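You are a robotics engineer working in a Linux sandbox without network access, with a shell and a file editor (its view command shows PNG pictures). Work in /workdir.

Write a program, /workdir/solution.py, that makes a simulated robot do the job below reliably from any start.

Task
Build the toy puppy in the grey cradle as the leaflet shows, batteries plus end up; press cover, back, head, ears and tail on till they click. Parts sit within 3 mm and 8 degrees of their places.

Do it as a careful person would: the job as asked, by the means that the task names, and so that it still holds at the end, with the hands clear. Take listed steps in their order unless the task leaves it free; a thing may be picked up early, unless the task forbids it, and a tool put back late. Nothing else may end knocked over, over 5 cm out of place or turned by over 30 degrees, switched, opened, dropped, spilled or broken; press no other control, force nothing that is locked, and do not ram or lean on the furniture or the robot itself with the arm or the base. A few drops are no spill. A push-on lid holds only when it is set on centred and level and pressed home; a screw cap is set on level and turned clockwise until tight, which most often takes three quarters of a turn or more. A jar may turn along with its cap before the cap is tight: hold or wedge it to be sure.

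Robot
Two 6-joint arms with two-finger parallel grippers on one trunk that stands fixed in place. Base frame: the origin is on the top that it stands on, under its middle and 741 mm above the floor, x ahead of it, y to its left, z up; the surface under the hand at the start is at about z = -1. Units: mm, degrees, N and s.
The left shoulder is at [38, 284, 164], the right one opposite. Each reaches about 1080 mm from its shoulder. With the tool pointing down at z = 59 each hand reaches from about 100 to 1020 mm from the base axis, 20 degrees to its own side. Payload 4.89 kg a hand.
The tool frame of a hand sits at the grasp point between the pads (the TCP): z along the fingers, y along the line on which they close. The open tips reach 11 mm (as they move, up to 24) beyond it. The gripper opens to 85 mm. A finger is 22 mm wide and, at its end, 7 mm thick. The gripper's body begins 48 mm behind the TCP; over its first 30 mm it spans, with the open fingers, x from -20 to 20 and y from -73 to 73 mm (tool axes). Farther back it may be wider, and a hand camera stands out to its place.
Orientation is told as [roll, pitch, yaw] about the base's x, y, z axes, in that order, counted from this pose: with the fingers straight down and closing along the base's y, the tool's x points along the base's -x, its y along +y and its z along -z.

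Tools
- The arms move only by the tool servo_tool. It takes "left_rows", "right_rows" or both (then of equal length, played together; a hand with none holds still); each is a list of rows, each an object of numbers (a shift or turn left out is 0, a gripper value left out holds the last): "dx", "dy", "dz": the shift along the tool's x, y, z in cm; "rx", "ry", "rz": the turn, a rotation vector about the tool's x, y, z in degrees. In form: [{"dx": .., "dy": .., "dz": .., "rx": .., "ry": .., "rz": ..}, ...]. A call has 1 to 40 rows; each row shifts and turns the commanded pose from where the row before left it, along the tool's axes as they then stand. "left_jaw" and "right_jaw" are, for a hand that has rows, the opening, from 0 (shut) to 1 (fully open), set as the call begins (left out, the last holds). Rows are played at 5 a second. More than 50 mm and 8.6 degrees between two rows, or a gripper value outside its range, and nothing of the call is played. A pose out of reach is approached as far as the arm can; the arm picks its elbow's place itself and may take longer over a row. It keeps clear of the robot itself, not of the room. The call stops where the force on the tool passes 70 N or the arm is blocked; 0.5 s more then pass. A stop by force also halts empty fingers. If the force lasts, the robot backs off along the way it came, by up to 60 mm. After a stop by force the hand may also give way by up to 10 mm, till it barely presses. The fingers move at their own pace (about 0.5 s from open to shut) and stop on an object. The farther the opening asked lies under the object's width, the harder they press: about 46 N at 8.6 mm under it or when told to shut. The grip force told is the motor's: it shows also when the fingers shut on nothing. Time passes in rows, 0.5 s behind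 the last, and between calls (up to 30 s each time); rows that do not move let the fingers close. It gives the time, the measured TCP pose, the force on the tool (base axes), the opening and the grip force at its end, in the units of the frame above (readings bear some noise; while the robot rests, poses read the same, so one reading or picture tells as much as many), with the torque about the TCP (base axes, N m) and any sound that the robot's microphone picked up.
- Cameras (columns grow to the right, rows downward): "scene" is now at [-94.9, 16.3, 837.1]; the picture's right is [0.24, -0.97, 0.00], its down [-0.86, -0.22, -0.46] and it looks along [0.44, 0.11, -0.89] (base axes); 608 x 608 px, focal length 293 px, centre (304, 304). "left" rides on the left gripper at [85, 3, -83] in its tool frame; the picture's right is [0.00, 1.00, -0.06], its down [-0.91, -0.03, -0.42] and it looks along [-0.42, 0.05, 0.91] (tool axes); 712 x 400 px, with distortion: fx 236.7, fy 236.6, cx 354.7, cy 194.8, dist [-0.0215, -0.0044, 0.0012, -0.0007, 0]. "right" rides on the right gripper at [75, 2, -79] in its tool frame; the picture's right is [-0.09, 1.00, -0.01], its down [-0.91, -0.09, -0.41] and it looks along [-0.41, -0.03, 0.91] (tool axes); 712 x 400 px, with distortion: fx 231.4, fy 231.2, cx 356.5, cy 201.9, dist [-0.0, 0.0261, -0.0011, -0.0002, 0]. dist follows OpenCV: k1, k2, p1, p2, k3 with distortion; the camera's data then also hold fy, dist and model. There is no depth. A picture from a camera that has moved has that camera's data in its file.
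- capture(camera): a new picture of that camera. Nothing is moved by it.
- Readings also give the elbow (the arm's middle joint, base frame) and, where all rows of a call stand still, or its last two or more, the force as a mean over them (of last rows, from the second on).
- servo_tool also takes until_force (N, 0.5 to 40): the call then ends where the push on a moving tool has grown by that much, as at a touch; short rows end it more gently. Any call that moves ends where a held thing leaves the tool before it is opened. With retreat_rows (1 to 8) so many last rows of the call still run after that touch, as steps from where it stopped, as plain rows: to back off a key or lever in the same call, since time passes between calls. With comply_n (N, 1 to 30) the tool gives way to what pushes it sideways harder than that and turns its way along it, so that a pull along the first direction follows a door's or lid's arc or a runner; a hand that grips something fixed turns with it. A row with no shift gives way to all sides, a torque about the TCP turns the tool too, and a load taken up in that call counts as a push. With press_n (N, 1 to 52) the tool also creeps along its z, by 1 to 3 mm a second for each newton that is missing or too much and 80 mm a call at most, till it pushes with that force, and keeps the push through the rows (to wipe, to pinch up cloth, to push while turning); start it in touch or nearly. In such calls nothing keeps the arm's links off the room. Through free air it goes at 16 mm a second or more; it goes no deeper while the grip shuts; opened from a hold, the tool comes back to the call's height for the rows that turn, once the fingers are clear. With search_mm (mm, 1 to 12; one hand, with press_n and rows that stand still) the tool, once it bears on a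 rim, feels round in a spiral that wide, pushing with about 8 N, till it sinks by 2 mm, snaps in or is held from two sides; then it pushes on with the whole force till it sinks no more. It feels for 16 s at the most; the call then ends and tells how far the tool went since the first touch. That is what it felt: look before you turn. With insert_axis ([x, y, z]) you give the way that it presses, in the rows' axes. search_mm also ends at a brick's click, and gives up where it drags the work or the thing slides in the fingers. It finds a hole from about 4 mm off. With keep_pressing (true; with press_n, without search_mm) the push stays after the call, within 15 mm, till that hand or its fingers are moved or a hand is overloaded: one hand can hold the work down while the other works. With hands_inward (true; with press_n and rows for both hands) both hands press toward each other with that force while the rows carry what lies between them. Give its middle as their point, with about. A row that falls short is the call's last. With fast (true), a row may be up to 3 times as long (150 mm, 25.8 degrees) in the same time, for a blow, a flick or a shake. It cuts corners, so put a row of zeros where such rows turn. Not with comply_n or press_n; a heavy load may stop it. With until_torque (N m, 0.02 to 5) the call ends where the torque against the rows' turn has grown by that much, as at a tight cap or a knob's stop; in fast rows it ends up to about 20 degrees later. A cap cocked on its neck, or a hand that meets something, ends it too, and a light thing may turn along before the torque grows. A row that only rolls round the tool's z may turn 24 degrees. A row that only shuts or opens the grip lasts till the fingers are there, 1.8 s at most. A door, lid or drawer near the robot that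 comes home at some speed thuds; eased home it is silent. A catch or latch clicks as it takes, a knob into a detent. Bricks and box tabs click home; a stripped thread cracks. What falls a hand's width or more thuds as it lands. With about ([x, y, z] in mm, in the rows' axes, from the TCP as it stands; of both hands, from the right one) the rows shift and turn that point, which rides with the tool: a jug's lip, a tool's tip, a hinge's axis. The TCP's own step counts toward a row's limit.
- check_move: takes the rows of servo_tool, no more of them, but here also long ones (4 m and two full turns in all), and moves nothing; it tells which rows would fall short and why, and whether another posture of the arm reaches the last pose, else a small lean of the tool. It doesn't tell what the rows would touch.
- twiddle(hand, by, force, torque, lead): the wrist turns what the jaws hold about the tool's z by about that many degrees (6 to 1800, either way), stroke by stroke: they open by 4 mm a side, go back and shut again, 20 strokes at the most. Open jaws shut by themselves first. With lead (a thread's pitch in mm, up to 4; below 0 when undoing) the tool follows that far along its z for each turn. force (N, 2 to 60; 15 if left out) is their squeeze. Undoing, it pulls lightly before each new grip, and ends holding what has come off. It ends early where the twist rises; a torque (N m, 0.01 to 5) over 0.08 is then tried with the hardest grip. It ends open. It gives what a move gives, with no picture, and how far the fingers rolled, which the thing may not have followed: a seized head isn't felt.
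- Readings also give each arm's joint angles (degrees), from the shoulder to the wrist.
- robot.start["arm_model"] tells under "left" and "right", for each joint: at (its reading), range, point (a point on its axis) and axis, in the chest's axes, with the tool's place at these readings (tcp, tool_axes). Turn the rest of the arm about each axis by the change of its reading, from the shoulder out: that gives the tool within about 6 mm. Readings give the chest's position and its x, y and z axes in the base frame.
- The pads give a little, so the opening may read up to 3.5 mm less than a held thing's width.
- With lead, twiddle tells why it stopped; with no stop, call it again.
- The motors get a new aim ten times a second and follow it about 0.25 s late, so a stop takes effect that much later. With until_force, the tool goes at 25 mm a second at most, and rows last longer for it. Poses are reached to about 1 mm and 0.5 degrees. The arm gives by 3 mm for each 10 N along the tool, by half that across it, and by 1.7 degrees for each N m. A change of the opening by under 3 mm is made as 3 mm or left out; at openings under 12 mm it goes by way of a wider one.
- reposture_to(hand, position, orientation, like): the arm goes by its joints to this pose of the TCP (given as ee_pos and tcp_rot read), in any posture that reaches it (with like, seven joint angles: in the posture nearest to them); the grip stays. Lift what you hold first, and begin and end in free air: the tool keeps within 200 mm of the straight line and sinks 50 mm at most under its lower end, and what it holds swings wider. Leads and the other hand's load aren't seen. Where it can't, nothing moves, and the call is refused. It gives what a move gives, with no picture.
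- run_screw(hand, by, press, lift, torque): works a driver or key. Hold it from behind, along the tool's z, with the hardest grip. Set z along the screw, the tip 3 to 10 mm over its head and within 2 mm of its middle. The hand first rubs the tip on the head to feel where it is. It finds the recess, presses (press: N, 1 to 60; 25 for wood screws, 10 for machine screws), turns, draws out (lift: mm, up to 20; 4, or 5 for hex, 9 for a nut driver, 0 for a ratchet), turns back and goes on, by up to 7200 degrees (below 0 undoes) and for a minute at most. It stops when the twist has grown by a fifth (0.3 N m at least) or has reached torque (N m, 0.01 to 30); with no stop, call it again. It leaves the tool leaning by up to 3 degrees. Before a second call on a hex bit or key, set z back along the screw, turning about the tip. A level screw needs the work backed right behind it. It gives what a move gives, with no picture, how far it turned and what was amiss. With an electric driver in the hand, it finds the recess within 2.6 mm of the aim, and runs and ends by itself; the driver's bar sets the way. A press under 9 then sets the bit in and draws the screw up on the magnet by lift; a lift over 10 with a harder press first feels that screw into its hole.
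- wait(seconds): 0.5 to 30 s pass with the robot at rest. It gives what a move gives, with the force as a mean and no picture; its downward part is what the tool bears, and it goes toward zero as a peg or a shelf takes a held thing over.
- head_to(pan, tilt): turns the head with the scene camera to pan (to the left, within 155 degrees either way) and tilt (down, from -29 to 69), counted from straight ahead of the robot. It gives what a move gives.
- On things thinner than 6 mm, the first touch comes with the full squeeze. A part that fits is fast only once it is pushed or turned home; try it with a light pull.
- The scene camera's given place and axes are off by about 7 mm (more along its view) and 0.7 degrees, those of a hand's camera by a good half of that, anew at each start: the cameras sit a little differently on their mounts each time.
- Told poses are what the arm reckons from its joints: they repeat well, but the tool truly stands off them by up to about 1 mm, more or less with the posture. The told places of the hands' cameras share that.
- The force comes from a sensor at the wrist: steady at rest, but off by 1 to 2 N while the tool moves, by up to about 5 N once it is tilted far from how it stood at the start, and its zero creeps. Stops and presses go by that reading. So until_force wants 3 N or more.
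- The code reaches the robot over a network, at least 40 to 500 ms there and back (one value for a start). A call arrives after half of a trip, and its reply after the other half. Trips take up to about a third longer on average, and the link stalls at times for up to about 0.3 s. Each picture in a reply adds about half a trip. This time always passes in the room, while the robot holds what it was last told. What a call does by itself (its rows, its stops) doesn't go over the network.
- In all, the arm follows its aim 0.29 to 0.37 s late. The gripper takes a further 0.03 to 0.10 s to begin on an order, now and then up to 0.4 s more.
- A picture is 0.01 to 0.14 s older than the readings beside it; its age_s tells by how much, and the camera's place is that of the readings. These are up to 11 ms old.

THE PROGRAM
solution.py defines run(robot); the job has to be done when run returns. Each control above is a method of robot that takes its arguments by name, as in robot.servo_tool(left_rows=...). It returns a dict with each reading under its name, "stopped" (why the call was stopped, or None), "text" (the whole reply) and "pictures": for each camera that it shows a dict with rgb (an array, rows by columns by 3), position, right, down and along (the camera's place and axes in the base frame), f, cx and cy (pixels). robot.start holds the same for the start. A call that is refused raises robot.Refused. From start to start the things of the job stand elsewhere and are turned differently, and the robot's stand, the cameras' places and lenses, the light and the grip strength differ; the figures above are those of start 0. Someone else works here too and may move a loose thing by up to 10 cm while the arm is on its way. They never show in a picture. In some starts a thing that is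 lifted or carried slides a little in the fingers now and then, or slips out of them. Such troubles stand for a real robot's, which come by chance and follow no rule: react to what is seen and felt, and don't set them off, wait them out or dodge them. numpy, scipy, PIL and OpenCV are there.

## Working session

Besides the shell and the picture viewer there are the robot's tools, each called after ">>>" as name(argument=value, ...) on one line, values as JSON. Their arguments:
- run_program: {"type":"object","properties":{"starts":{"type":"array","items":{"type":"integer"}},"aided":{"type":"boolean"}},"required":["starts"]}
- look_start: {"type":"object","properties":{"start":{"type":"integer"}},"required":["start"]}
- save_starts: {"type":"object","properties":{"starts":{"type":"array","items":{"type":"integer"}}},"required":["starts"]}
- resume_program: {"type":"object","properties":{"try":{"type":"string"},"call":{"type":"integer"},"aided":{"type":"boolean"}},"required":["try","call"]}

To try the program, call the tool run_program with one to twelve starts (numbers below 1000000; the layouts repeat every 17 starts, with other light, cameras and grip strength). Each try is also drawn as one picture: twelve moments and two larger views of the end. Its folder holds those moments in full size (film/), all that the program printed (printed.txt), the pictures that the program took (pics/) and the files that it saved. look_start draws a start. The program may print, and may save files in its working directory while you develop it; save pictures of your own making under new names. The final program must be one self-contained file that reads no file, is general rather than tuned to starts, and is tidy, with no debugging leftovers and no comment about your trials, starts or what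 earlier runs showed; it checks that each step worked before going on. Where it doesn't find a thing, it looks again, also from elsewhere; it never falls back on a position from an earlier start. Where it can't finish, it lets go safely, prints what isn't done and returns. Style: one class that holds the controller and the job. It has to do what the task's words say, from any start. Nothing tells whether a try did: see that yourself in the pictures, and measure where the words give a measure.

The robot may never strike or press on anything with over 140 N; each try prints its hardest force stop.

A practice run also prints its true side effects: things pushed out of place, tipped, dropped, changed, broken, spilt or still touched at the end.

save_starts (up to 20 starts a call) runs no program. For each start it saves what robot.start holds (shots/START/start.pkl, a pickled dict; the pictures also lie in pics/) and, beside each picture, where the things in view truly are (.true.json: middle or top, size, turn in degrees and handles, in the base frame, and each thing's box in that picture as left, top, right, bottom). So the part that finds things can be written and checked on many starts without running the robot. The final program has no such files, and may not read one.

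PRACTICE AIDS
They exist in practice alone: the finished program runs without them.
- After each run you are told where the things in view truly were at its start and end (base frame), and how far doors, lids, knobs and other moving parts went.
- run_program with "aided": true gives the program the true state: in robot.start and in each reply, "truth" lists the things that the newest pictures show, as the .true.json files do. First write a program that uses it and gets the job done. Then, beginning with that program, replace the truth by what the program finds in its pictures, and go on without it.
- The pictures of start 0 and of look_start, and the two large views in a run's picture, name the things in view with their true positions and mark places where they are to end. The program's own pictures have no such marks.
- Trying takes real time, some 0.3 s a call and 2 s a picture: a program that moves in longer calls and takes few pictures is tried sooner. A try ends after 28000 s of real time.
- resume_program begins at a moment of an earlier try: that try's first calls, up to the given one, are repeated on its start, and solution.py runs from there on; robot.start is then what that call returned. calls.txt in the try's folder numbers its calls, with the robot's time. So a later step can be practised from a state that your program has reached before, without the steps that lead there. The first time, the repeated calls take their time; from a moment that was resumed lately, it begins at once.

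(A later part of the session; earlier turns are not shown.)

```bash
cd /workdir && cat dev/src/c_* dev/src/d_* dev/src/g_*
```

```text
# ------------------------------------------------------------------- arms and grippers

HANDS = {'left': 1, 'right': -1}
DOWN = turn(y=180).round()


def other(hand):
    return 'left' if hand == 'right' else 'right'


def tip_reach(opening):
    """How far the fingertips stand out beyond the TCP."""
    return np.sqrt(57.15 ** 2 - (opening / 2 - 6) ** 2) - 32.97


def finger_solids(opening):
    """The fingertips as the hand's camera sees them."""
    pad = [(-11.1, -37.2), (11.1, -37.2), (11.1, -4.6), (9.7, -1.2), (6.3, 0.2),
           (-6.3, 0.2), (-9.7, -1.2), (-11.1, -4.6)]
    back = [rectangle(-6.1, 6.1, 6.7, y, z) for y, z in ((14.1, -34), (14, -9.5), (11.8, -5.1))]
    place = shift(0, opening / 2, tip_reach(opening))
    return paired(placed(place, slab(pad, (0.2, 1.6, 6.7), 'grey black')),
                  placed(place, loft(back, 'black', (False, True))))


def gripper_solids(opening):
    """A hull round all of the gripper that can hide something from its camera."""
    y, z = opening / 2, tip_reach(opening)
    links = [rectangle(-21, 21, 10, 75, -60), rectangle(-21, 21, y - 1, y + 30, z - 45),
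             rectangle(-18, 18, y - 1, y + 26, z - 35), rectangle(-8, 8, y + 4, y + 16, z - 33),
             rectangle(-8, 8, y + 4, y + 15, z - 4)]
    return [box(-22, 22, -45, 45, -80, -48, 'black'),
            *paired(box(-11.5, 11.5, y - 0.5, y + 7.5, z - 38, z + 0.3, 'black'), loft(links, 'black'))]


def hand_boxes(opening, closed):
    """Middles and half sizes of boxes round a hand that closes from one opening to another."""
    inner, outer, low, high = closed / 2, opening / 2, tip_reach(opening), tip_reach(closed)
    spans = [(-11, 11, inner, outer + 7, low - 37, high), (-6.5, 6.5, inner, outer + 12.5, low - 37, high - 4.5),
             (-6.5, 6.5, inner, outer + 14.5, low - 37, high - 7), (-20, 20, inner, outer + 16, -60, high - 36),
             (-14, 14, inner, outer + 33, -60, high - 42)]
    spans += [(x0, x1, -y1, -y0, z0, z1) for x0, x1, y0, y1, z0, z1 in spans]
    spans += [(-20, 20, -73, 73, -90, -42), (-42, 42, -45, 45, -260, -72), (-75, 110, -30, 30, -140, -64)]
    spans = np.array(spans).reshape(-1, 3, 2)
    return spans.mean(2), np.ptp(spans, axis=2) / 2


def box_gap(pose, boxes, points):
    """The least distance from the boxes at a pose to the points."""
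    axes = carry(inv(pose), points).T.astype(np.float32, order='C')
    middles, halves = np.float32(boxes)[..., None]
    return np.sqrt((np.maximum(abs(axes - middles) - halves, 0) ** 2).sum(1).min(initial=np.inf))


def box_bottom(pose, boxes):
    return (carry(pose, boxes[0])[:, 2] - boxes[1] @ abs(pose[2, :3])).min()


def spheres(*capsules):
    """Rows of x, y, z and radius along capsules."""
    return np.vstack([np.linspace([*a, radius], [*b, radius], 2 + int(norm(b - a) / 40))
                      for a, b, radius in capsules])


MAST = np.vstack([[0, 0, 30, 60], np.linspace([0, 0, 0, 40], [-200, 0, 800, 25], 25)])


def sphere_gap(one, other):
    return (cdist(one[:, :3], other[:, :3]) - one[:, 3:] - other[:, 3]).min()


def posture(hand, tool):
    """The arm at a tool pose, elbow up, or None; its gap is negative where it cannot take that posture."""
    side, up = HANDS[hand], np.array([0.0, 0.0, 1.0])
    base = np.array([60.0, 420.0 * side, 164.0])
    x, _, z, tcp = tool[:3].T
    outer = tcp - 242 * z
    ahead, across = (outer - base)[:2]
    if np.hypot(ahead, across) < 150:
        return None
    pan = np.arctan2(across, ahead) + side * np.arcsin(134 / np.hypot(ahead, across))
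    along = np.array([np.cos(pan), np.sin(pan), 0.0])
    axle = side * np.array([along[1], -along[0], 0.0])
    link = side * unit(np.cross(axle, z))
    inner = outer - 100 * link
    out, rise = (inner - base) @ along, (inner - base)[2]
    bend = np.arccos(np.clip((out ** 2 + rise ** 2 - 425 ** 2 - 392 ** 2) / (2 * 425 * 392), -1, 1))
    roll = np.degrees(np.arctan2(-side * x @ np.cross(link, z), -x @ link))
    spare = min(np.degrees(bend) - 15, 163 - np.degrees(bend), 171 - abs(roll), 150 * (0.94 - abs(z @ axle)))
    lift = np.arctan2(out, rise) - np.arctan2(392 * np.sin(bend), 425 + 392 * np.cos(bend))
    elbow = base + 425 * (along * np.sin(lift) + up * np.cos(lift))
    shoulder = base + 138 * axle
    trunk = spheres((base - 164 * up, base, 70), (base, shoulder, 70), (shoulder, elbow + 138 * axle, 70))
    wrist = spheres((inner, outer, 76), (outer, tcp - 130 * z, 76), (tcp - 100 * z, tcp - 50 * z, 48),
                    (*carry(tool, [(0, 50, -50), (0, -50, -50)]), 45),
                    (*carry(tool, [(0, 45, 0), (0, -45, 0)]), 34),
                    (*carry(tool, [(85, 0, -83), (85, 0, -93)]), 30))
    forearm = spheres((elbow, inner - 134 * axle, 65), (inner - 134 * axle, inner, 65))
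    body = np.vstack([trunk, forearm, wrist])
    return Record(body=body, trunk=trunk, limb=np.vstack([forearm, wrist[:4]]),
                  pan=np.degrees(pan), winding=np.degrees(pan) + side * roll,
                  gap=min(sphere_gap(wrist, trunk), sphere_gap(body, MAST), 2 * spare))


def load_gap(hand, tool, mesh, pose, beside):
    """How far a part held at a pose in the tool's frame is from both shoulders and the mast."""
    arms = posture(hand, tool), posture(other(hand), beside)
    load = np.insert(carry(tool @ pose, mesh.bulk[::20]), 3, 20, axis=1)
    return sphere_gap(load, np.vstack([MAST] + [arm.trunk for arm in arms if arm]))


def swung_to(hand, tool, x, y):
    """The tool over another point of the table, with the wrist rolled as before."""
    moved = shift(x, y, tool[2, 3]) @ attitude(tool)
    before, after = posture(hand, tool), posture(hand, moved)
    return nudged(moved, (0, 0, 0, 0, 0, after.pan - before.pan)) if before else moved


def lean_and_yaw(tool):
    lean = swing((0, 0, -1), tool[:3, 2])
    return lean, heading(turn(*-lean) @ tool @ DOWN)


def leg_of_path(hand, start, goal, stride):
    """Poses from start to goal that keep off the arm's own base and within the wrist's range."""
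    (lean0, yaw0), (lean1, yaw1) = lean_and_yaw(start), lean_and_yaw(goal)
    first, last = posture(hand, start), posture(hand, goal)
    wound = last.winding - first.winding if first and last else 0
    spin = wound + wrap(yaw1 - yaw0 - wound)
    base = np.array([60, 420 * HANDS[hand]])
    line = np.linspace(start[:3, 3], goal[:3, 3], 61)
    radii = norm(line[:, :2] - base, axis=1)
    least = np.minimum(np.linspace(radii[0], radii[-1], 61), 340)
    line[:, :2] = base + (line[:, :2] - base) * np.maximum(1, least / radii)[:, None]
    length = 60 * norm(np.diff(line, axis=0), axis=1).max()
    angle = np.hypot(norm(lean1 - lean0), spin) + 0.3 * norm(lean1 - lean0)
    count = int(np.ceil(max(1, length / stride, angle / 8)))
    return [shift(*(np.interp(60 * t, range(61), line[:, i]) for i in range(3)))
            @ turn(*(lean0 + t * (lean1 - lean0))) @ turn(z=yaw0 + t * spin) @ DOWN
            for t in np.arange(1, count + 1) / count]


def path_through(hand, stations, stride):
    return [pose for start, goal in itertools.pairwise(stations) for pose in leg_of_path(hand, start, goal, stride)]


def rows_along(start, poses):
    steps = [inv(a) @ b for a, b in zip([start] + poses, poses)]
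    return [dict(zip(('dx', 'dy', 'dz', 'rx', 'ry', 'rz'),
                     map(float, [*step[:3, 3] / 10, *rotation_vector(step)]))) for step in steps]


# ------------------------------------------------------------------- models in pictures

def camera_pose(picture):
    left, _, right = np.linalg.svd(np.c_[picture['right'], picture['down'], picture['along']])
    pose = shift(*picture['position'])
    pose[:3, :3] = left @ right
    return pose


def project(view, points):
    """The pixels of points given in the camera's frame."""
    depth = np.maximum(points[..., 2], 1)
    x, y = points[..., 0] / depth, points[..., 1] / depth
    k1, k2, p1, p2 = view.distortion[:4]
    r2 = np.minimum(x * x + y * y, 4)
    gain = 1 + k1 * r2 + k2 * r2 * r2
    return view.centre + view.focal * np.stack([x * gain + 2 * p1 * x * y + p2 * (r2 + 2 * x * x),
                                                y * gain + p1 * (r2 + 2 * y * y) + 2 * p2 * x * y], -1)


def in_frame(view, points, pixels):
    height, width = view.image.shape[:2]
    return ((points[..., 2] > 20) & (norm(points[..., :2], axis=-1) < 1.7 * points[..., 2])
            & (pixels > 4).all(-1) & (pixels < [width - 5, height - 5]).all(-1))


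def read(image, pixels, method=cv2.INTER_LINEAR):
    """The image at a two-dimensional array of pixels."""
    return cv2.remap(image, pixels.astype(np.float32), None, method, borderMode=cv2.BORDER_REPLICATE)


def facing(mesh, seen):
    """The triangles that face a camera which sees the mesh at the given pose."""
    triangles = carry(seen, mesh.corners)[mesh.faces[mesh.normals @ inv(seen)[:3, 3] > mesh.offsets]]
    return triangles[(triangles[:, :, 2] > 5).all(1)]


def ray_depths(triangles, rays):
    """The depth at which each ray (x / z, y / z) first meets a triangle."""
    flat = triangles[:, :, :2] / triangles[:, :, 2:]
    if len(rays):
        triangles = triangles[(flat.max(1) > rays.min(0)).all(1) & (flat.min(1) < rays.max(0)).all(1)]
    triangles = triangles[abs(np.linalg.det(triangles)) > 1e-6]
    rays = np.c_[rays, np.ones(len(rays))].astype(np.float32)
    a, b, c = rays @ inv(triangles).astype(np.float32).transpose(2, 1, 0)
    return 1 / np.where((a >= 0) & (b >= 0) & (c >= 0), a + b + c, 0).max(1, initial=1e-9)


def unhidden(view, points, others, across=0.0):
    """Which points of the camera's frame the gripper and the others don't hide (None: all)."""
    if others is None:
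        return np.ones(len(points), bool)
    triangles = np.vstack([facing(view.gripper, inv(view.mount))]
                          + [facing(thing.mesh, inv(view.pose) @ thing.pose) for thing in others])
    rays = points[:, :2] / points[:, 2:]
    depths = ray_depths(triangles, np.vstack([rays + across, rays - across]))
    return depths.reshape(2, -1).min(0) > points[:, 2] - 4


def outline(view, mesh, seen, others=(), spacing=3.0):
    """Points along the contours and creases of a mesh that show in the view."""
    front = mesh.normals @ inv(seen)[:3, 3] > mesh.offsets
    one, two = front[mesh.edges[:, 2]], front[mesh.edges[:, 3]]
    shown = (one != two) | (one & mesh.sharp)
    edges = np.where(one[:, None], mesh.edges, mesh.edges[:, [1, 0, 3, 2]])[shown]
    corners = carry(seen, mesh.corners)
    a, b = corners[edges[:, 0]], corners[edges[:, 1]]
    lengths = np.minimum(norm(project(view, a) - project(view, b), axis=1), 500)
    ends = np.cumsum(lengths)
    count = int(np.clip(ends[-1] / spacing, 60, 900))
    stations = (np.arange(count) + 0.5) / count * ends[-1]
    on = np.searchsorted(ends, stations)
    a, b, t = a[on], b[on], (1 - (ends[on] - stations) / (lengths[on] + 1e-9))[:, None]
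    near, far = t * np.maximum(a[:, 2:], 1), (1 - t) * np.maximum(b[:, 2:], 1)
    points = a + (b - a) * near / (near + far)
    pixels = project(view, points)
    normals = unit(project(view, points + 0.05 * unit(b - a)) - pixels)[:, ::-1] * [-1, 1]
    kept = np.flatnonzero(in_frame(view, points, pixels))
    rays = points[kept, :2] / points[kept, 2:] + 0.3 * normals[kept] / view.focal
    kept = kept[ray_depths(facing(mesh, seen), rays) > points[kept, 2] - 1.5]
    kept = kept[unhidden(view, points[kept], others, 2 * normals[kept] / view.focal)]
    return Record(points=carry(inv(seen), points[kept]), pixels=pixels[kept], normals=normals[kept],
                  contour=(one != two)[shown][on[kept]], paints=mesh.paints[edges[on[kept], 2]])


def edge_candidates(view, line, reach):
    """Offsets and qualities of the three best picture edges across each outline point."""
    steps = np.arange(-reach - 1, reach + 1.01, 0.5)
    across = line.pixels[:, None] + steps[:, None] * line.normals[:, None]
    along = line.normals[:, None, ::-1] * [1, -1]
    profile = sum(read(view.image, across + i * along, cv2.INTER_CUBIC) for i in (-1, 0, 1)) / 3
    change = profile[:, 2:] - profile[:, :-2]
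    strength = np.sqrt(change.mean(2) ** 2 + 4.5 * change.var(2))
    before, here, after = strength[:, :-2], strength[:, 1:-1], strength[:, 2:]
    peaks = np.where((here > before) & (here >= after), here, 0)
    offsets = steps[2:-2] + 0.25 * (before - after) / np.minimum(before - 2 * here + after, -1e-6)
    best = np.argsort(-peaks, axis=1)[:, :3]
    offsets, peaks = np.take_along_axis(offsets, best, 1), np.take_along_axis(peaks, best, 1)
    quality = peaks ** 2 / (peaks ** 2 + 16) * np.minimum(1, 2 * peaks / (peaks[:, :1] + 1e-6))
    return np.where(peaks > 0, offsets, 99), quality


def fit_edges(items, seen, spread, reaches=(6, 3, 2)):
    """Finds the numbers x that bring the meshes' outlines onto the pictures' edges.

    items lists (view, mesh, things in the way); seen(x) gives each item's pose in its camera's
    frame; spread tells how far from zero each number is likely to be, or holds it with 0.
    """
    spread = np.array(spread, float)
    free, x = np.flatnonzero(spread), np.zeros(len(spread))
    prior = np.diag(spread[free] ** -2)
    for reach in reaches:
        lines = {i: outline(view, mesh, pose, others)
                 for i, ((view, mesh, others), pose) in enumerate(zip(items, seen(x)))}
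        lines = {i: line for i, line in lines.items() if len(line.points) > 3}
        if not lines:
            return Record(x=x, weights=np.zeros(1), items=np.zeros(1), doubt=spread)

        def offsets(x):
            poses = seen(x)
            return np.concatenate([
                ((project(items[i][0], carry(poses[i], line.points)) - line.pixels) * line.normals).sum(1)
                for i, line in lines.items()])

        found, quality = np.hstack([edge_candidates(items[i][0], line, reach) for i, line in lines.items()])
        slopes = np.stack([offsets(x + 0.01 * np.eye(len(x))[i]) / 0.01 for i in free], 1)
        change = np.zeros(len(free))
        for _ in range(8):
            misses = found - (slopes @ change)[:, None]
            weights = quality / (1 + (misses / (0.5 * reach - 0.35)) ** 2) ** 2
            misses, weights = misses[np.arange(len(misses)), weights.argmax(1)], weights.max(1)
            normal = slopes.T @ (slopes * weights[:, None]) + prior
            change += np.linalg.solve(normal, slopes.T @ (weights * misses) - prior @ (x[free] + change))
        x[free] += change
    doubt = np.zeros(len(x))
    doubt[free] = np.sqrt(np.diag(inv(normal)))
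    return Record(x=x, weights=weights, doubt=doubt,
                  items=np.repeat(list(lines), [len(line.points) for line in lines.values()]))


def mount_by_fingers(view):
    """Where the camera sits on its hand, judged by how it sees the fingertips."""
    items = [(view, make_mesh(finger_solids(view.opening)), None)]
    fits = []
    for across, down in itertools.product((0, -4, 4, -8, 8), (0, -5, 5)):
        mount = shift(down, across, down) @ view.mount
        fit = fit_edges(items, lambda x: [inv(nudged(mount, x))], [4, 4, 4, 0, 0, 0], (9, 6, 4, 3, 2))
        fits.append((fit.weights.mean(), nudged(mount, fit.x)))
    return max(fits, key=lambda fit: fit[0])[1]




# ---------------------------------------------------------------- the kit and its leaflet

def grips(points, depths, yaws, width, penalty=0.0, roll=0):
    """Where the pads may bear on a part and how far the tips then reach past; the first are the best."""
    return [Record(point=np.array(point), axes=turn(z=yaw) @ turn(x=roll), depth=depth, width=width,
                   penalty=penalty + 1.5 * i + j)
            for (i, point), (j, depth), yaw in itertools.product(enumerate(points), enumerate(depths), yaws)]


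def kind(period, entry, match, holds, spare=(), crown=None, outward=0):
    """What the builder knows of a sort of part.

    period: the turn after which it looks the same; entry: how far above its place it meets its seat;
    match: how well its model has to suit the pictures; spare: grips that only serve to move it;
    crown: where to press on it, if it clicks; outward: the side from which it has to come.
    """
    return Record(period=period, entry=entry, match=match, grips=holds, spare=list(spare),
                  crown=crown, outward=outward)


def leg_kind(outward):
    return kind(360, 14, 0.19, grips([(0, 0, HIP)], (6, 3.5, 2), ALONG, 30),
                grips([(0, -3.1 * outward, HIP)], (9, 5), ACROSS, 18.2), outward=outward)


TILTS = 0, 12, -12, 25, -25, 38, -38, 50, -50
ROUND = 20
ACROSS, ALONG, AROUND = (0, 180), (90, -90), range(0, 360, ROUND)
KINDS = {
    'belly': kind(360, 14, 0.22, grips([(-5, 0, 25), (-28, 0, 23), (28, 0, 23)], (8, 4), ACROSS, 58)
                  + grips([(0, 0, 33)], (9, 5), ALONG, 45, 12)),
    'gearbox': kind(360, 37, 0.2, grips([(0, 2.2, 58)], (14, 8), ACROSS, 39.9)),
    'battery': kind(ROUND, 34, 0.2, grips([(0, 0, 45)], (8, 5, 2), AROUND, 14.2),
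                    grips([(0, 0, 25), (0, 0, 10)], (8, 5, 2), ACROSS, 14.2)),
    'cover': kind(180, 16, 0.33, grips([(0, 0, 13)], (9, 5, 2), ACROSS, 40) + grips([(0, 0, 13)], (9, 5, 2), ALONG, 23),
                  crown=(0, 0, 19)),
    'left leg': leg_kind(1),
    'right leg': leg_kind(-1),
    'back': kind(360, 7, 0.26, grips([(0, 0, 38), (-20, 0, 38), (20, 0, 38)], (14, 7), ACROSS, 58),
                 grips([(55, 0, 74)], (8, 4), ALONG, 14, 5), (0, 0, 62)),
    'tail': kind(360, 8, 0.3, grips([(0, 0, 9)], (6, 3), ACROSS, 18.4) + grips([(-0.5, 0, 15)], (4,), ACROSS, 17, 6),
                 grips([(0, 0, 9)], (6, 3), AROUND, 18.4, 1), (-13, 0, 47)),
    'collar': kind(ROUND, 22, 0.19, grips([(0, 0, 7)], (5, 2.5, 1), AROUND, 34)),
    'head': kind(360, 12, 0.23, grips([(0, 0, 23)], (10, 5), ACROSS, 54),
                 grips([(-3, 0, 25.9)], (5, -4), ACROSS, 51.8, 3, 90)
                 + grips([(-3, 0, 25.9)], (5, -4), ACROSS, 51.8, 3, -90), (3, 0, 52)),
    'ear': kind(180, 7, 0.23, grips([(0, 0, 9)], (6, 3), ALONG, 13) + grips([(0, 0, 15)], (3.5,), ALONG, 12.3, 5)
                + grips([(0, 0, 9)], (6, 3, 1.5), ACROSS, 20.8, 6), crown=(0, 0, 30))}

LEAFLET = [Record(name=name, base=base, place=np.array(place)) for name, base, place in (
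    ('belly', 'cradle', (0, 0, RAIL)), ('gearbox', 'belly', (17.4, -2, 4.8)),
    ('battery', 'belly', (-63, 8.6, 3.5)), ('battery', 'belly', (-63, -8.6, 3.5)),
    ('cover', 'belly', (-63, 0, 37.7)),
    ('left leg', 'belly', (52, 35.6, -40.3)), ('left leg', 'belly', (-52, 35.6, -40.3)),
    ('right leg', 'belly', (52, -35.6, -40.3)), ('right leg', 'belly', (-52, -35.6, -40.3)),
    ('back', 'belly', (0, 0, 30)), ('tail', 'back', (-60, 0, 62)), ('collar', 'back', (55, 0, 62)),
    ('head', 'back', (55, 0, 72)), ('ear', 'head', (-3, 13, 44.9)), ('ear', 'head', (-3, -13, 44.9)))]


def rests(name, mesh):
    """The attitudes in which a part may lie, from upright to upside down."""
    sides = [turn(y=90), turn(y=-90), turn(x=90), turn(x=-90)][::{360: 1, 180: 2, ROUND: 4}[KINDS[name].period]]
    steps = np.linspace(-0.6, 0.6, 41)
    cone = unit(np.stack(np.meshgrid(steps, steps, [1.0]), -1).reshape(-1, 3))
    found = [np.eye(4)]
    for side in sides + ([] if name == 'collar' else [turn(y=180)]):
        found.append(side)
        settled = cone[(carry(side, mesh.cloud.mean(0) - mesh.bulk) @ cone.T).max(0).argmin()]
        if 0.87 < settled[2] < 0.99 and KINDS[name].period != ROUND:
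            found.append(turn(*swing(settled, (0, 0, 1))) @ side)
    return found


def upright(pose):
    return pose[2, 2] > 0.85


def turns_of(name, mesh, rest):
    """The turns about the vertical at which to look for a part."""
    return np.arange(0, KINDS[name].period if upright(rest) else 360, np.clip(500 // mesh.half[0], 6, ROUND))
```

```bash
cd /workdir && cat dev/src/e_* dev/src/f_* dev/src/n_*
```

```text
# ------------------------------------------------------------------ cradle, trays, leaflet

CELL = 3.0
RIM = 12.6
TABLE = np.stack(np.meshgrid(np.arange(0, 660, CELL), np.arange(-720, 720, CELL), [0.0], indexing='ij'),
                 -1)[:, :, 0]


def clearance_map(points):
    """How far each cell of TABLE is from the nearest point, seen from above."""
    taken = np.histogram2d(*(points[:, :2] - TABLE[0, 0, :2]).T / CELL, [np.arange(n + 1) - 0.5 for n in TABLE.shape[:2]])[0]
    return CELL * cv2.distanceTransform(np.uint8(taken == 0), cv2.DIST_L2, 5)


def read_map(values, points):
    return read(values, (points - TABLE[0, 0])[..., 1::-1] / CELL)


def edge_map(views, height):
    """Edges seen on a level above the table, as doubled directions on the cells of TABLE."""
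    total, cover = 0, 0.3
    for view in views:
        points = carry(inv(view.pose) @ shift(z=height), TABLE)
        pixels = project(view, points)
        shown = in_frame(view, points, pixels)
        shown[shown] = unhidden(view, points[shown], ())
        shown = cv2.erode(shown.astype(np.float32), np.ones((5, 5)))[..., None]
        gx, gy = np.gradient(cv2.GaussianBlur(np.log(read(view.image, pixels) + 12), (0, 0), 0.8), axis=(0, 1))
        doubled = np.stack([(gx * gx - gy * gy).mean(2), (2 * gx * gy).mean(2)], -1)
        total = total + shown * doubled / (norm(doubled, axis=2, keepdims=True) + 0.03 ** 2)
        cover = cover + shown
    return cv2.GaussianBlur((total / cover).astype(np.float32), (0, 0), 1)


def outline_votes(edges, corners, yaw):
    """How well a chain of lines, turned by yaw, lies on the edges when put at each cell."""
    corners = carry(turn(z=yaw), corners)[:, :2] / CELL
    half = int(abs(corners).max()) + 2
    kernel = np.zeros((2 * half + 1, 2 * half + 1, 2), np.float32)
    for a, b in zip(corners, corners[1:]):
        dx, dy = unit(b - a)
        cells = np.linspace(a, b, int(2 * norm(b - a))).round().astype(int) + half
        np.add.at(kernel, tuple(cells.T), (dy * dy - dx * dx, -2 * dx * dy))
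    kernel /= norm(kernel, axis=2).sum()
    return sum(cv2.filter2D(edges[..., i], -1, kernel[..., i], borderType=cv2.BORDER_CONSTANT) for i in (0, 1))


def frame_of(a, b):
    corners = rectangle(-a, a, -b, b, 0)
    return corners + corners[:1]


def best_cell(votes, allowed=True):
    cell = np.unravel_index(np.argmax(np.where(allowed, votes, -9)), votes.shape)
    return votes[cell], TABLE[cell]


def find_cradle(views):
    """The cradle's pose (x toward the robot's left), its scale and how well it matches."""
    guesses = []
    for height in (-5, 5, 15):
        plate, rail = edge_map(views, height), edge_map(views, height + RAIL)
        for yaw, scale in itertools.product(range(60, 121, 4), (0.94, 1.0, 1.06)):
            vote, place = best_cell(outline_votes(plate, frame_of(104 * scale, 56 * scale), yaw)
                                    + 0.6 * outline_votes(rail, frame_of(95 * scale, 15.5 * scale), yaw),
                                    abs(TABLE[..., 1]) < 330)
            guesses.append((vote, shift(*place[:2], height) @ turn(z=yaw), scale))
    mesh, fits = make_mesh(SOLIDS['cradle']), []
    for _, pose, scale in sorted(guesses, key=lambda guess: -guess[0])[:4]:
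        fit = fit_edges([(view, mesh, ()) for view in views],
                        lambda x: [inv(view.pose) @ nudged(pose, x) @ stretch(scale + x[6] / 100) for view in views],
                        [10, 10, 10, 0, 0, 4, 3], (6, 5, 4, 3, 3))
        fits.append((nudged(pose, fit.x), scale + fit.x[6] / 100, fit.weights.mean()))
    return max(fits, key=lambda fit: fit[2])


def stretch(x, y=None, z=None):
    return np.diag([x, y or x, z or x, 1.0])


def find_trays(views, cradle):
    """The two trays beside the cradle, each with its pose and half sizes."""
    rim = cradle[2, 3] + 6
    edges, trays = edge_map(views, rim), []
    votes = {(yaw, half): outline_votes(edges, frame_of(half, half), yaw)
             for yaw in range(0, 90, 3) for half in range(116, 146, 5)}
    for side in (1, -1):
        allowed = norm((TABLE - carry(cradle, (300 * side, 0, 0)))[..., :2], axis=2) < 190
        (_, place), (yaw, half) = max(((best_cell(vote, allowed), key) for key, vote in votes.items()),
                                      key=lambda guess: guess[0][0])
        trays.append(make_tray(shift(*place[:2], cradle[2, 3] - 7) @ turn(z=yaw), np.array([half, half])))
    return trays


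def make_tray(pose, half):
    rim = [np.linspace(a, b, 120) + [0, 0, RIM] for inset in (0, 4)
           for a, b in itertools.pairwise(frame_of(*half - inset))]
    return Record(pose=pose, half=half, rim=carry(pose, np.vstack(rim)))


def fit_tray(tray, views, parts=()):
    """A tray with its pose and size corrected by where its grey meets the table's colour."""
    around, hues, fits = make_tray(tray.pose, tray.half + 25).rim, [], []
    for view in views:
        table = np.median(read(view.tones, project(view, carry(inv(view.pose), around))[None])[0, :, 1:], 0)
        share = np.clip(view.tones[..., 1:] @ table / (table @ table), 0, 1)
        hues.append(Record(**{**vars(view), 'image': np.dstack([30 * share] * 3)}))
    for half in tray.half + np.array([[0], [-11], [11]]):
        mesh = make_mesh([loft([rounded(*half - 1.8, 8, z, 3) for z in (0, RIM)], 'black')])
        mesh.sharp[:] = False
        fit = fit_edges([(view, mesh, parts) for view in hues],
                        lambda x: [inv(view.pose) @ nudged(tray.pose, x) @ stretch(*1 + x[6:] / half, 1)
                                   for view in views], [8, 8, 0, 0, 0, 3, 8, 8], (14, 12, 9, 6, 4, 3, 2))
        fits.append((fit.weights.mean(), make_tray(nudged(tray.pose, fit.x), half + fit.x[6:])))
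    return max(fits, key=lambda fit: fit[0])[1]


def find_leaflet(views, cradle):
    """Points on the leaflet, which leans back from a long straight foot behind the cradle."""
    edges = edge_map(views, cradle[2, 3])
    beyond = TABLE - cradle[:3, 3]
    allowed = (beyond[..., 0] > 130) & (beyond[..., 0] < 290) & (abs(beyond[..., 1]) < 120)
    (_, place), yaw = max(((best_cell(outline_votes(edges, [(0, -200, 0), (0, 200, 0)], yaw), allowed), yaw)
                           for yaw in range(-20, 21, 2)), key=lambda guess: guess[0][0])
    sheet = [(0.6 * z, y, z) for y in range(-250, 251, 20) for z in range(0, 290, 20)]
    return carry(shift(*place[:2], cradle[2, 3]) @ turn(z=yaw), sheet)


# ------------------------------------------------------------------------ finding parts

TONES = {  # least and greatest brightness, redness, yellowness; all logarithmic
    'tan': (3.7, 5.7, 0.21, 0.5), 'orange': (3.7, 5.5, 0.34, 0.7), 'cream': (4.2, 5.7, 0.08, 0.17),
    'brown': (2.8, 4.6, 0.4, 0.5), 'red': (3.2, 4.9, 1.05, 0.58), 'green': (2.6, 4.4, -0.45, 0.11),
    'yellow': (3.4, 5.2, 0.14, 0.58), 'metal': (4.2, 5.7, 0.03, 0.06), 'pink': (3.7, 5.2, 0.5, 0.38),
    'black': (2.0, 4.2, 0.04, 0.08), 'grey': (4.4, 5.5, 0.0, 0.001), 'white': (4.4, 5.7, 0.02, 0.04)}
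CRADLE_TONE = 4.65, -0.05, -0.04


def tones_of(colours):
    return np.log(colours + 8) @ np.float32([[1 / 3, 1, 0.5], [1 / 3, -1, 0.5], [1 / 3, 0, -1]])


def likeness(tones, paints):
    """How well tones suit the named paints, from 0 to 1, in light or in shade."""
    least, most, red, yellow = np.float32([TONES[paint] for paint in paints]).reshape(-1, 4).T
    bright, redness, yellowness = np.moveaxis(tones, -1, 0)
    vivid = np.hypot(red, yellow)
    depth = np.clip((redness * red + yellowness * yellow) / vivid ** 2, 0.7, 1.5)
    off = ((redness - depth * red) ** 2 + (yellowness - depth * yellow) ** 2) / (0.11 + 0.27 * vivid) ** 2
    return 1 / (1 + off + (bright - np.clip(bright, least, most)) ** 2 / 0.4) ** 2


def colour_votes(views, mesh, pose, offsets):
    """How well the contours of a mesh part its own colours from others, at each offset from a pose."""
    total, count = np.zeros(len(offsets)), 10
    for view in views:
        line = outline(view, mesh, inv(view.pose) @ pose, None, 50)
        points, normals = line.points[line.contour], line.normals[line.contour]
        if len(points):
            points = carry(inv(view.pose), carry(pose, points) + offsets[:, None])
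            pixels = project(view, points)
            step = normals * (1 + 1.5 * view.focal[0] / points[..., 2:])
            inner, outer = read(view.tones, pixels - step), read(view.tones, pixels + step)
            contrast = (inner - outer) ** 2 @ np.float32([1, 9, 6])
            shown = in_frame(view, points, pixels)
            total += (shown * likeness(inner, line.paints[line.contour]) * contrast / (contrast + 0.15)).sum(1)
            count = count + shown.sum(1)
    return total / count


def surface_tones(view, mesh, others, seen):
    """The tones and paints of the points that show of a mesh's surface."""
    kept = np.flatnonzero((mesh.normals[mesh.under] * unit(inv(seen)[:3, 3] - mesh.cloud)).sum(1) > 0.3)
    kept = kept[::1 + len(kept) // 300]
    points = carry(seen, mesh.cloud[kept])
    pixels = project(view, points)
    shown = in_frame(view, points, pixels)
    shown[shown] = unhidden(view, points[shown], [Record(mesh=mesh, pose=view.pose @ seen), *others])
    return read(view.tones, pixels[None])[0, shown], mesh.paints[mesh.under[kept[shown]]]


def guess_poses(views, mesh, rest, places, turns, most):
    """The most promising poses of a mesh that rests in the given way on one of the places."""
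    rest = standing(mesh, rest)
    skin = carry(rest, mesh.cloud - 2 * mesh.normals[mesh.under])
    core = np.argsort(norm(skin[:, :2], axis=1))[:96:6]
    promise = sum(likeness(read(view.tones, project(view, carry(inv(view.pose), places[:, None] + skin[core]))),
                           mesh.paints[mesh.under[core]]).sum(1) for view in views)
    places = places[promise >= 0.4 * promise.max()]
    blocks = np.unique((places - places.min(0)) // 90, axis=0, return_inverse=True)[1].ravel()
    votes = np.zeros((len(turns), len(places)))
    for block, (i, yaw) in itertools.product(set(blocks), enumerate(turns)):
        middle = places[blocks == block].mean(0)
        votes[i, blocks == block] = colour_votes(views, mesh, shift(*middle) @ turn(z=yaw) @ rest,
                                                 places[blocks == block] - middle)
    poses = []
    for _ in range(most):
        near = norm(places - places[votes.max(0).argmax()], axis=1) < 6 + mesh.half[0] / 2
        local, votes = votes * near, votes * ~near
        least = 0.7 * local.max()
        for _ in range(3):
            i, j = np.unravel_index(local.argmax(), local.shape)
            if local[i, j] > least:
                poses.append(shift(*places[j]) @ turn(z=turns[i]) @ rest)
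            local[abs(wrap(turns - turns[i])) < 50] = 0
    return poses



    # ---- finding and measuring parts

    def screens(self, view, thing):
        """What may hide a thing in a view."""
        sight = np.linspace(middle_of(thing), view.pose[:3, 3], 12)
        near = [screen for screen in self.things(thing) + ([self.held.part] if self.held else [])
                if screen is not thing and norm(sight - middle_of(screen), axis=1).min()
                < norm(thing.mesh.half) + norm(screen.mesh.half)]
        hand = other(view.hand)
        if self.held and self.held.hand == hand:
            near.append(Record(mesh=make_mesh(gripper_solids(self.opening(hand))), pose=self.tool(hand)))
        return near

    def measure(self, views, part, spread, pivot=None, anchors=(), reaches=(6, 4, 3, 2)):
        """Fits a part to the views, moving it about the pivot; the anchors tie the views to the world.

        Gives its pose, how well edges and colours match, and the slack: how the world is displaced
        as the first view's arm reckons.
        """
        centre = shift(*middle_of(part))
        pivot = centre if pivot is None else pivot
        pairs = list(itertools.product([part, *anchors], range(len(views))))

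        def unpack(x):
            slacks = [centre @ twist(six) @ inv(centre) for six in x[6:].reshape(-1, 6)]
            pose = pivot @ twist(x) @ inv(pivot) @ part.pose
            return pose, slacks, inv(slacks[0]) @ pose if self.held and self.held.part is part else pose

        def seen(x):
            _, slacks, pose = unpack(x)
            return [inv(views[i].pose) @ slacks[i] @ (pose if thing is part else thing.pose) for thing, i in pairs]

        items = [(views[i], thing.mesh, self.screens(views[i], thing)) for thing, i in pairs]
        loose = [0.6, 0.6, 0.6, 0.1, 0.1, 0.1] if anchors else [0] * 6
        fit = fit_edges(items, seen, [*spread, *loose * len(views)], reaches)
        pose, slacks, _ = unpack(fit.x)
        own = fit.weights[fit.items < len(views)]
        skin = np.concatenate([likeness(*surface_tones(*item, at))
                               for item, at in zip(items[:len(views)], seen(fit.x))])
        edges, colours = own.sum() / (len(own) + 5), skin.sum() / (len(skin) + 2)
        return Record(pose=pose, slack=slacks[0], x=fit.x[:6], edges=edges, colours=colours,
                      match=edges * np.sqrt(colours) / KINDS[part.kind].match,
                      evidence=(own - 0.2).sum() * np.sqrt(colours),
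                      exposed=min(len(own), len(skin)) > 25)

    def leeway(self, part, sideways, upward, tilt, yaw):
        featureless = KINDS[part.kind].period == ROUND and upright(part.pose)
        return [sideways, sideways, upward, tilt, tilt, 0 if featureless else yaw]

    def floor(self, points):
        """The height of the table, a tray or the cradle's plate under the points."""
        plates = [(tray.pose, tray.half, 4) for tray in self.trays]
        plates += [(self.cradle.pose, self.cradle.mesh.half[:2], 7)] if self.cradle else []
        return self.table + sum(height * (abs(carry(inv(pose), points)[..., :2]) < half).all(-1)
                                for pose, half, height in plates)

    def free_places(self, centre, reach, step):
        """Points of the floor round a centre where nothing stands."""
        steps = np.arange(-reach, reach + 1, step)
        places = carry(centre, np.stack(np.meshgrid(steps, steps, [0.0]), -1).reshape(-1, 3))
        places = places[KDTree(self.furniture[:, :2]).query(places[:, :2])[0] > 25]
        places[:, 2] = self.floor(places)
        obstacles = self.obstacles()
        raised = obstacles[obstacles[:, 2] > self.table + RIM + 0.5]
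        return places[KDTree(raised[:, :2]).query(places[:, :2])[0] > 3]

    def candidates(self, views, name, centre, reach, most, attitudes=(np.eye(4),)):
        """Fitted guesses at where a part of that name lies."""
        mesh, found = self.meshes[name], []
        places = self.free_places(centre, reach, 4.5 if mesh.half[0] > 30 else 3)
        for rest in attitudes if len(places) else ():
            for pose in guess_poses(views, mesh, rest, places, turns_of(name, mesh, rest), most):
                part = Record(kind=name, mesh=mesh, pose=pose)
                fits = [self.measure(views, part, self.leeway(part, 3, 0.3, 0, 30), reaches=(6, 4, 3, 3, 2))]
                if len(attitudes) > 1:
                    askew = self.measure(views, part, self.leeway(part, 3, 3, 8, 30), reaches=(8, 6, 4, 3, 3, 2))
                    corners = carry(askew.pose, mesh.corners)
                    fits += [askew] * bool(-4.5 < (corners[:, 2] - self.floor(corners)).min() < 8)
                part.fit = favourite(fits, 1.12)
                part.pose = part.fit.pose
                found.append(part)
        return [part for part in found if not self.clashes(part)]

    def clashes(self, part):
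        """Whether a part would lie inside a known thing."""
        gaps = KDTree(self.obstacles(part)).query(carry(part.pose, part.mesh.cloud))[0]
        return np.mean(gaps < 4) > 0.25

    def find(self, views, wanted, centre, reach, least=PLAUSIBLE, fallen=False):
        """Adds those of the wanted parts that show in the views to the known ones."""
        wanted = sorted(wanted, key=lambda name: (name == 'cover', -norm(self.meshes[name].half).round()))
        for _, alike in itertools.groupby(wanted, lambda name: name.split()[-1]):
            alike, found = list(alike), []
            for name in sorted(set(alike)):
                attitudes = rests(name, self.meshes[name])[:None if fallen else 1]
                found += self.candidates(views, name, centre, reach, 2 + len(alike), attitudes)
            for part in sorted(found, key=lambda part: -part.fit.evidence * (1 + 0.1 * upright(part.pose))):
                if part.kind in alike and part.fit.match > least and not self.clashes(part):
                    alike.remove(part.kind)
                    self.loose.append(part)

    def missing(self):
        names = [step.name for step in LEAFLET]
        for part in self.loose + self.built + ([self.held.part] if self.held else []):
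            names.remove(part.kind)
        return names

    def forget(self, part):
        self.loose = [thing for thing in self.loose if thing is not part]
        self.built = [thing for thing in self.built if thing is not part]

    def take_stock(self):
        """Finds the kit: the big parts lie in one tray and the small ones in the other."""
        big = [name for name in self.missing() if self.meshes[name].half[0] > 30]
        views = [self.look_round(carry(tray.pose, (0, 0, 28))) for tray in self.trays]
        backs = [max((part.fit.match for part in self.candidates(seen, 'back', tray.pose, tray.half.max(), 2)), default=0)
                 for seen, tray in zip(views, self.trays)]
        for i, (seen, tray) in enumerate(zip(views, self.trays)):
            wanted = [name for name in self.missing() if (name in big) == (i == np.argmax(backs))]
            self.find(seen, wanted, tray.pose, tray.half.max())
            self.trays[i] = fit_tray(tray, seen, self.things())
        for tray in self.trays:
            if self.missing():
                self.survey(tray.pose[:3, 3])

    def survey(self, spot, least=CONVINCING):
        """Looks round a spot, forgets the parts that have left it and finds the missing ones that lie there."""
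        views = self.look_round(np.array([*spot[:2], self.table + 28]))
        if len(views) < 2:
            return
        for part in self.loose + [part for part in self.built if not self.locked(part)]:
            if norm((middle_of(part) - spot)[:2]) < 170:
                fit = self.measure(views, part, self.leeway(part, 2, 0.3, 0.3, 8))
                if fit.exposed and fit.match < PLAUSIBLE:
                    self.forget(part)
        self.find(views, self.missing(), shift(*spot), 135, least, fallen=True)

    def search(self, name):
        """Looks for a missing part all over the table, first in the trays, then outward from the last trouble."""
        spots = [np.array([x, self.cradle.pose[1, 3] / 2 + y, 0]) for x in (170, 410) for y in range(-480, 481, 240)]
        spots = [spot for group in ([tray.pose[:3, 3] for tray in self.trays], spots)
                 for spot in sorted(group, key=lambda spot: norm(spot - self.spot))]
        for spot, least in [(spot, CONVINCING) for spot in spots] + [(self.spot, PLAUSIBLE)]:
            self.survey(spot, least)
            if any(part.kind == name for part in self.loose):
                return
        raise LookupError(f'the {name} was not found')
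```

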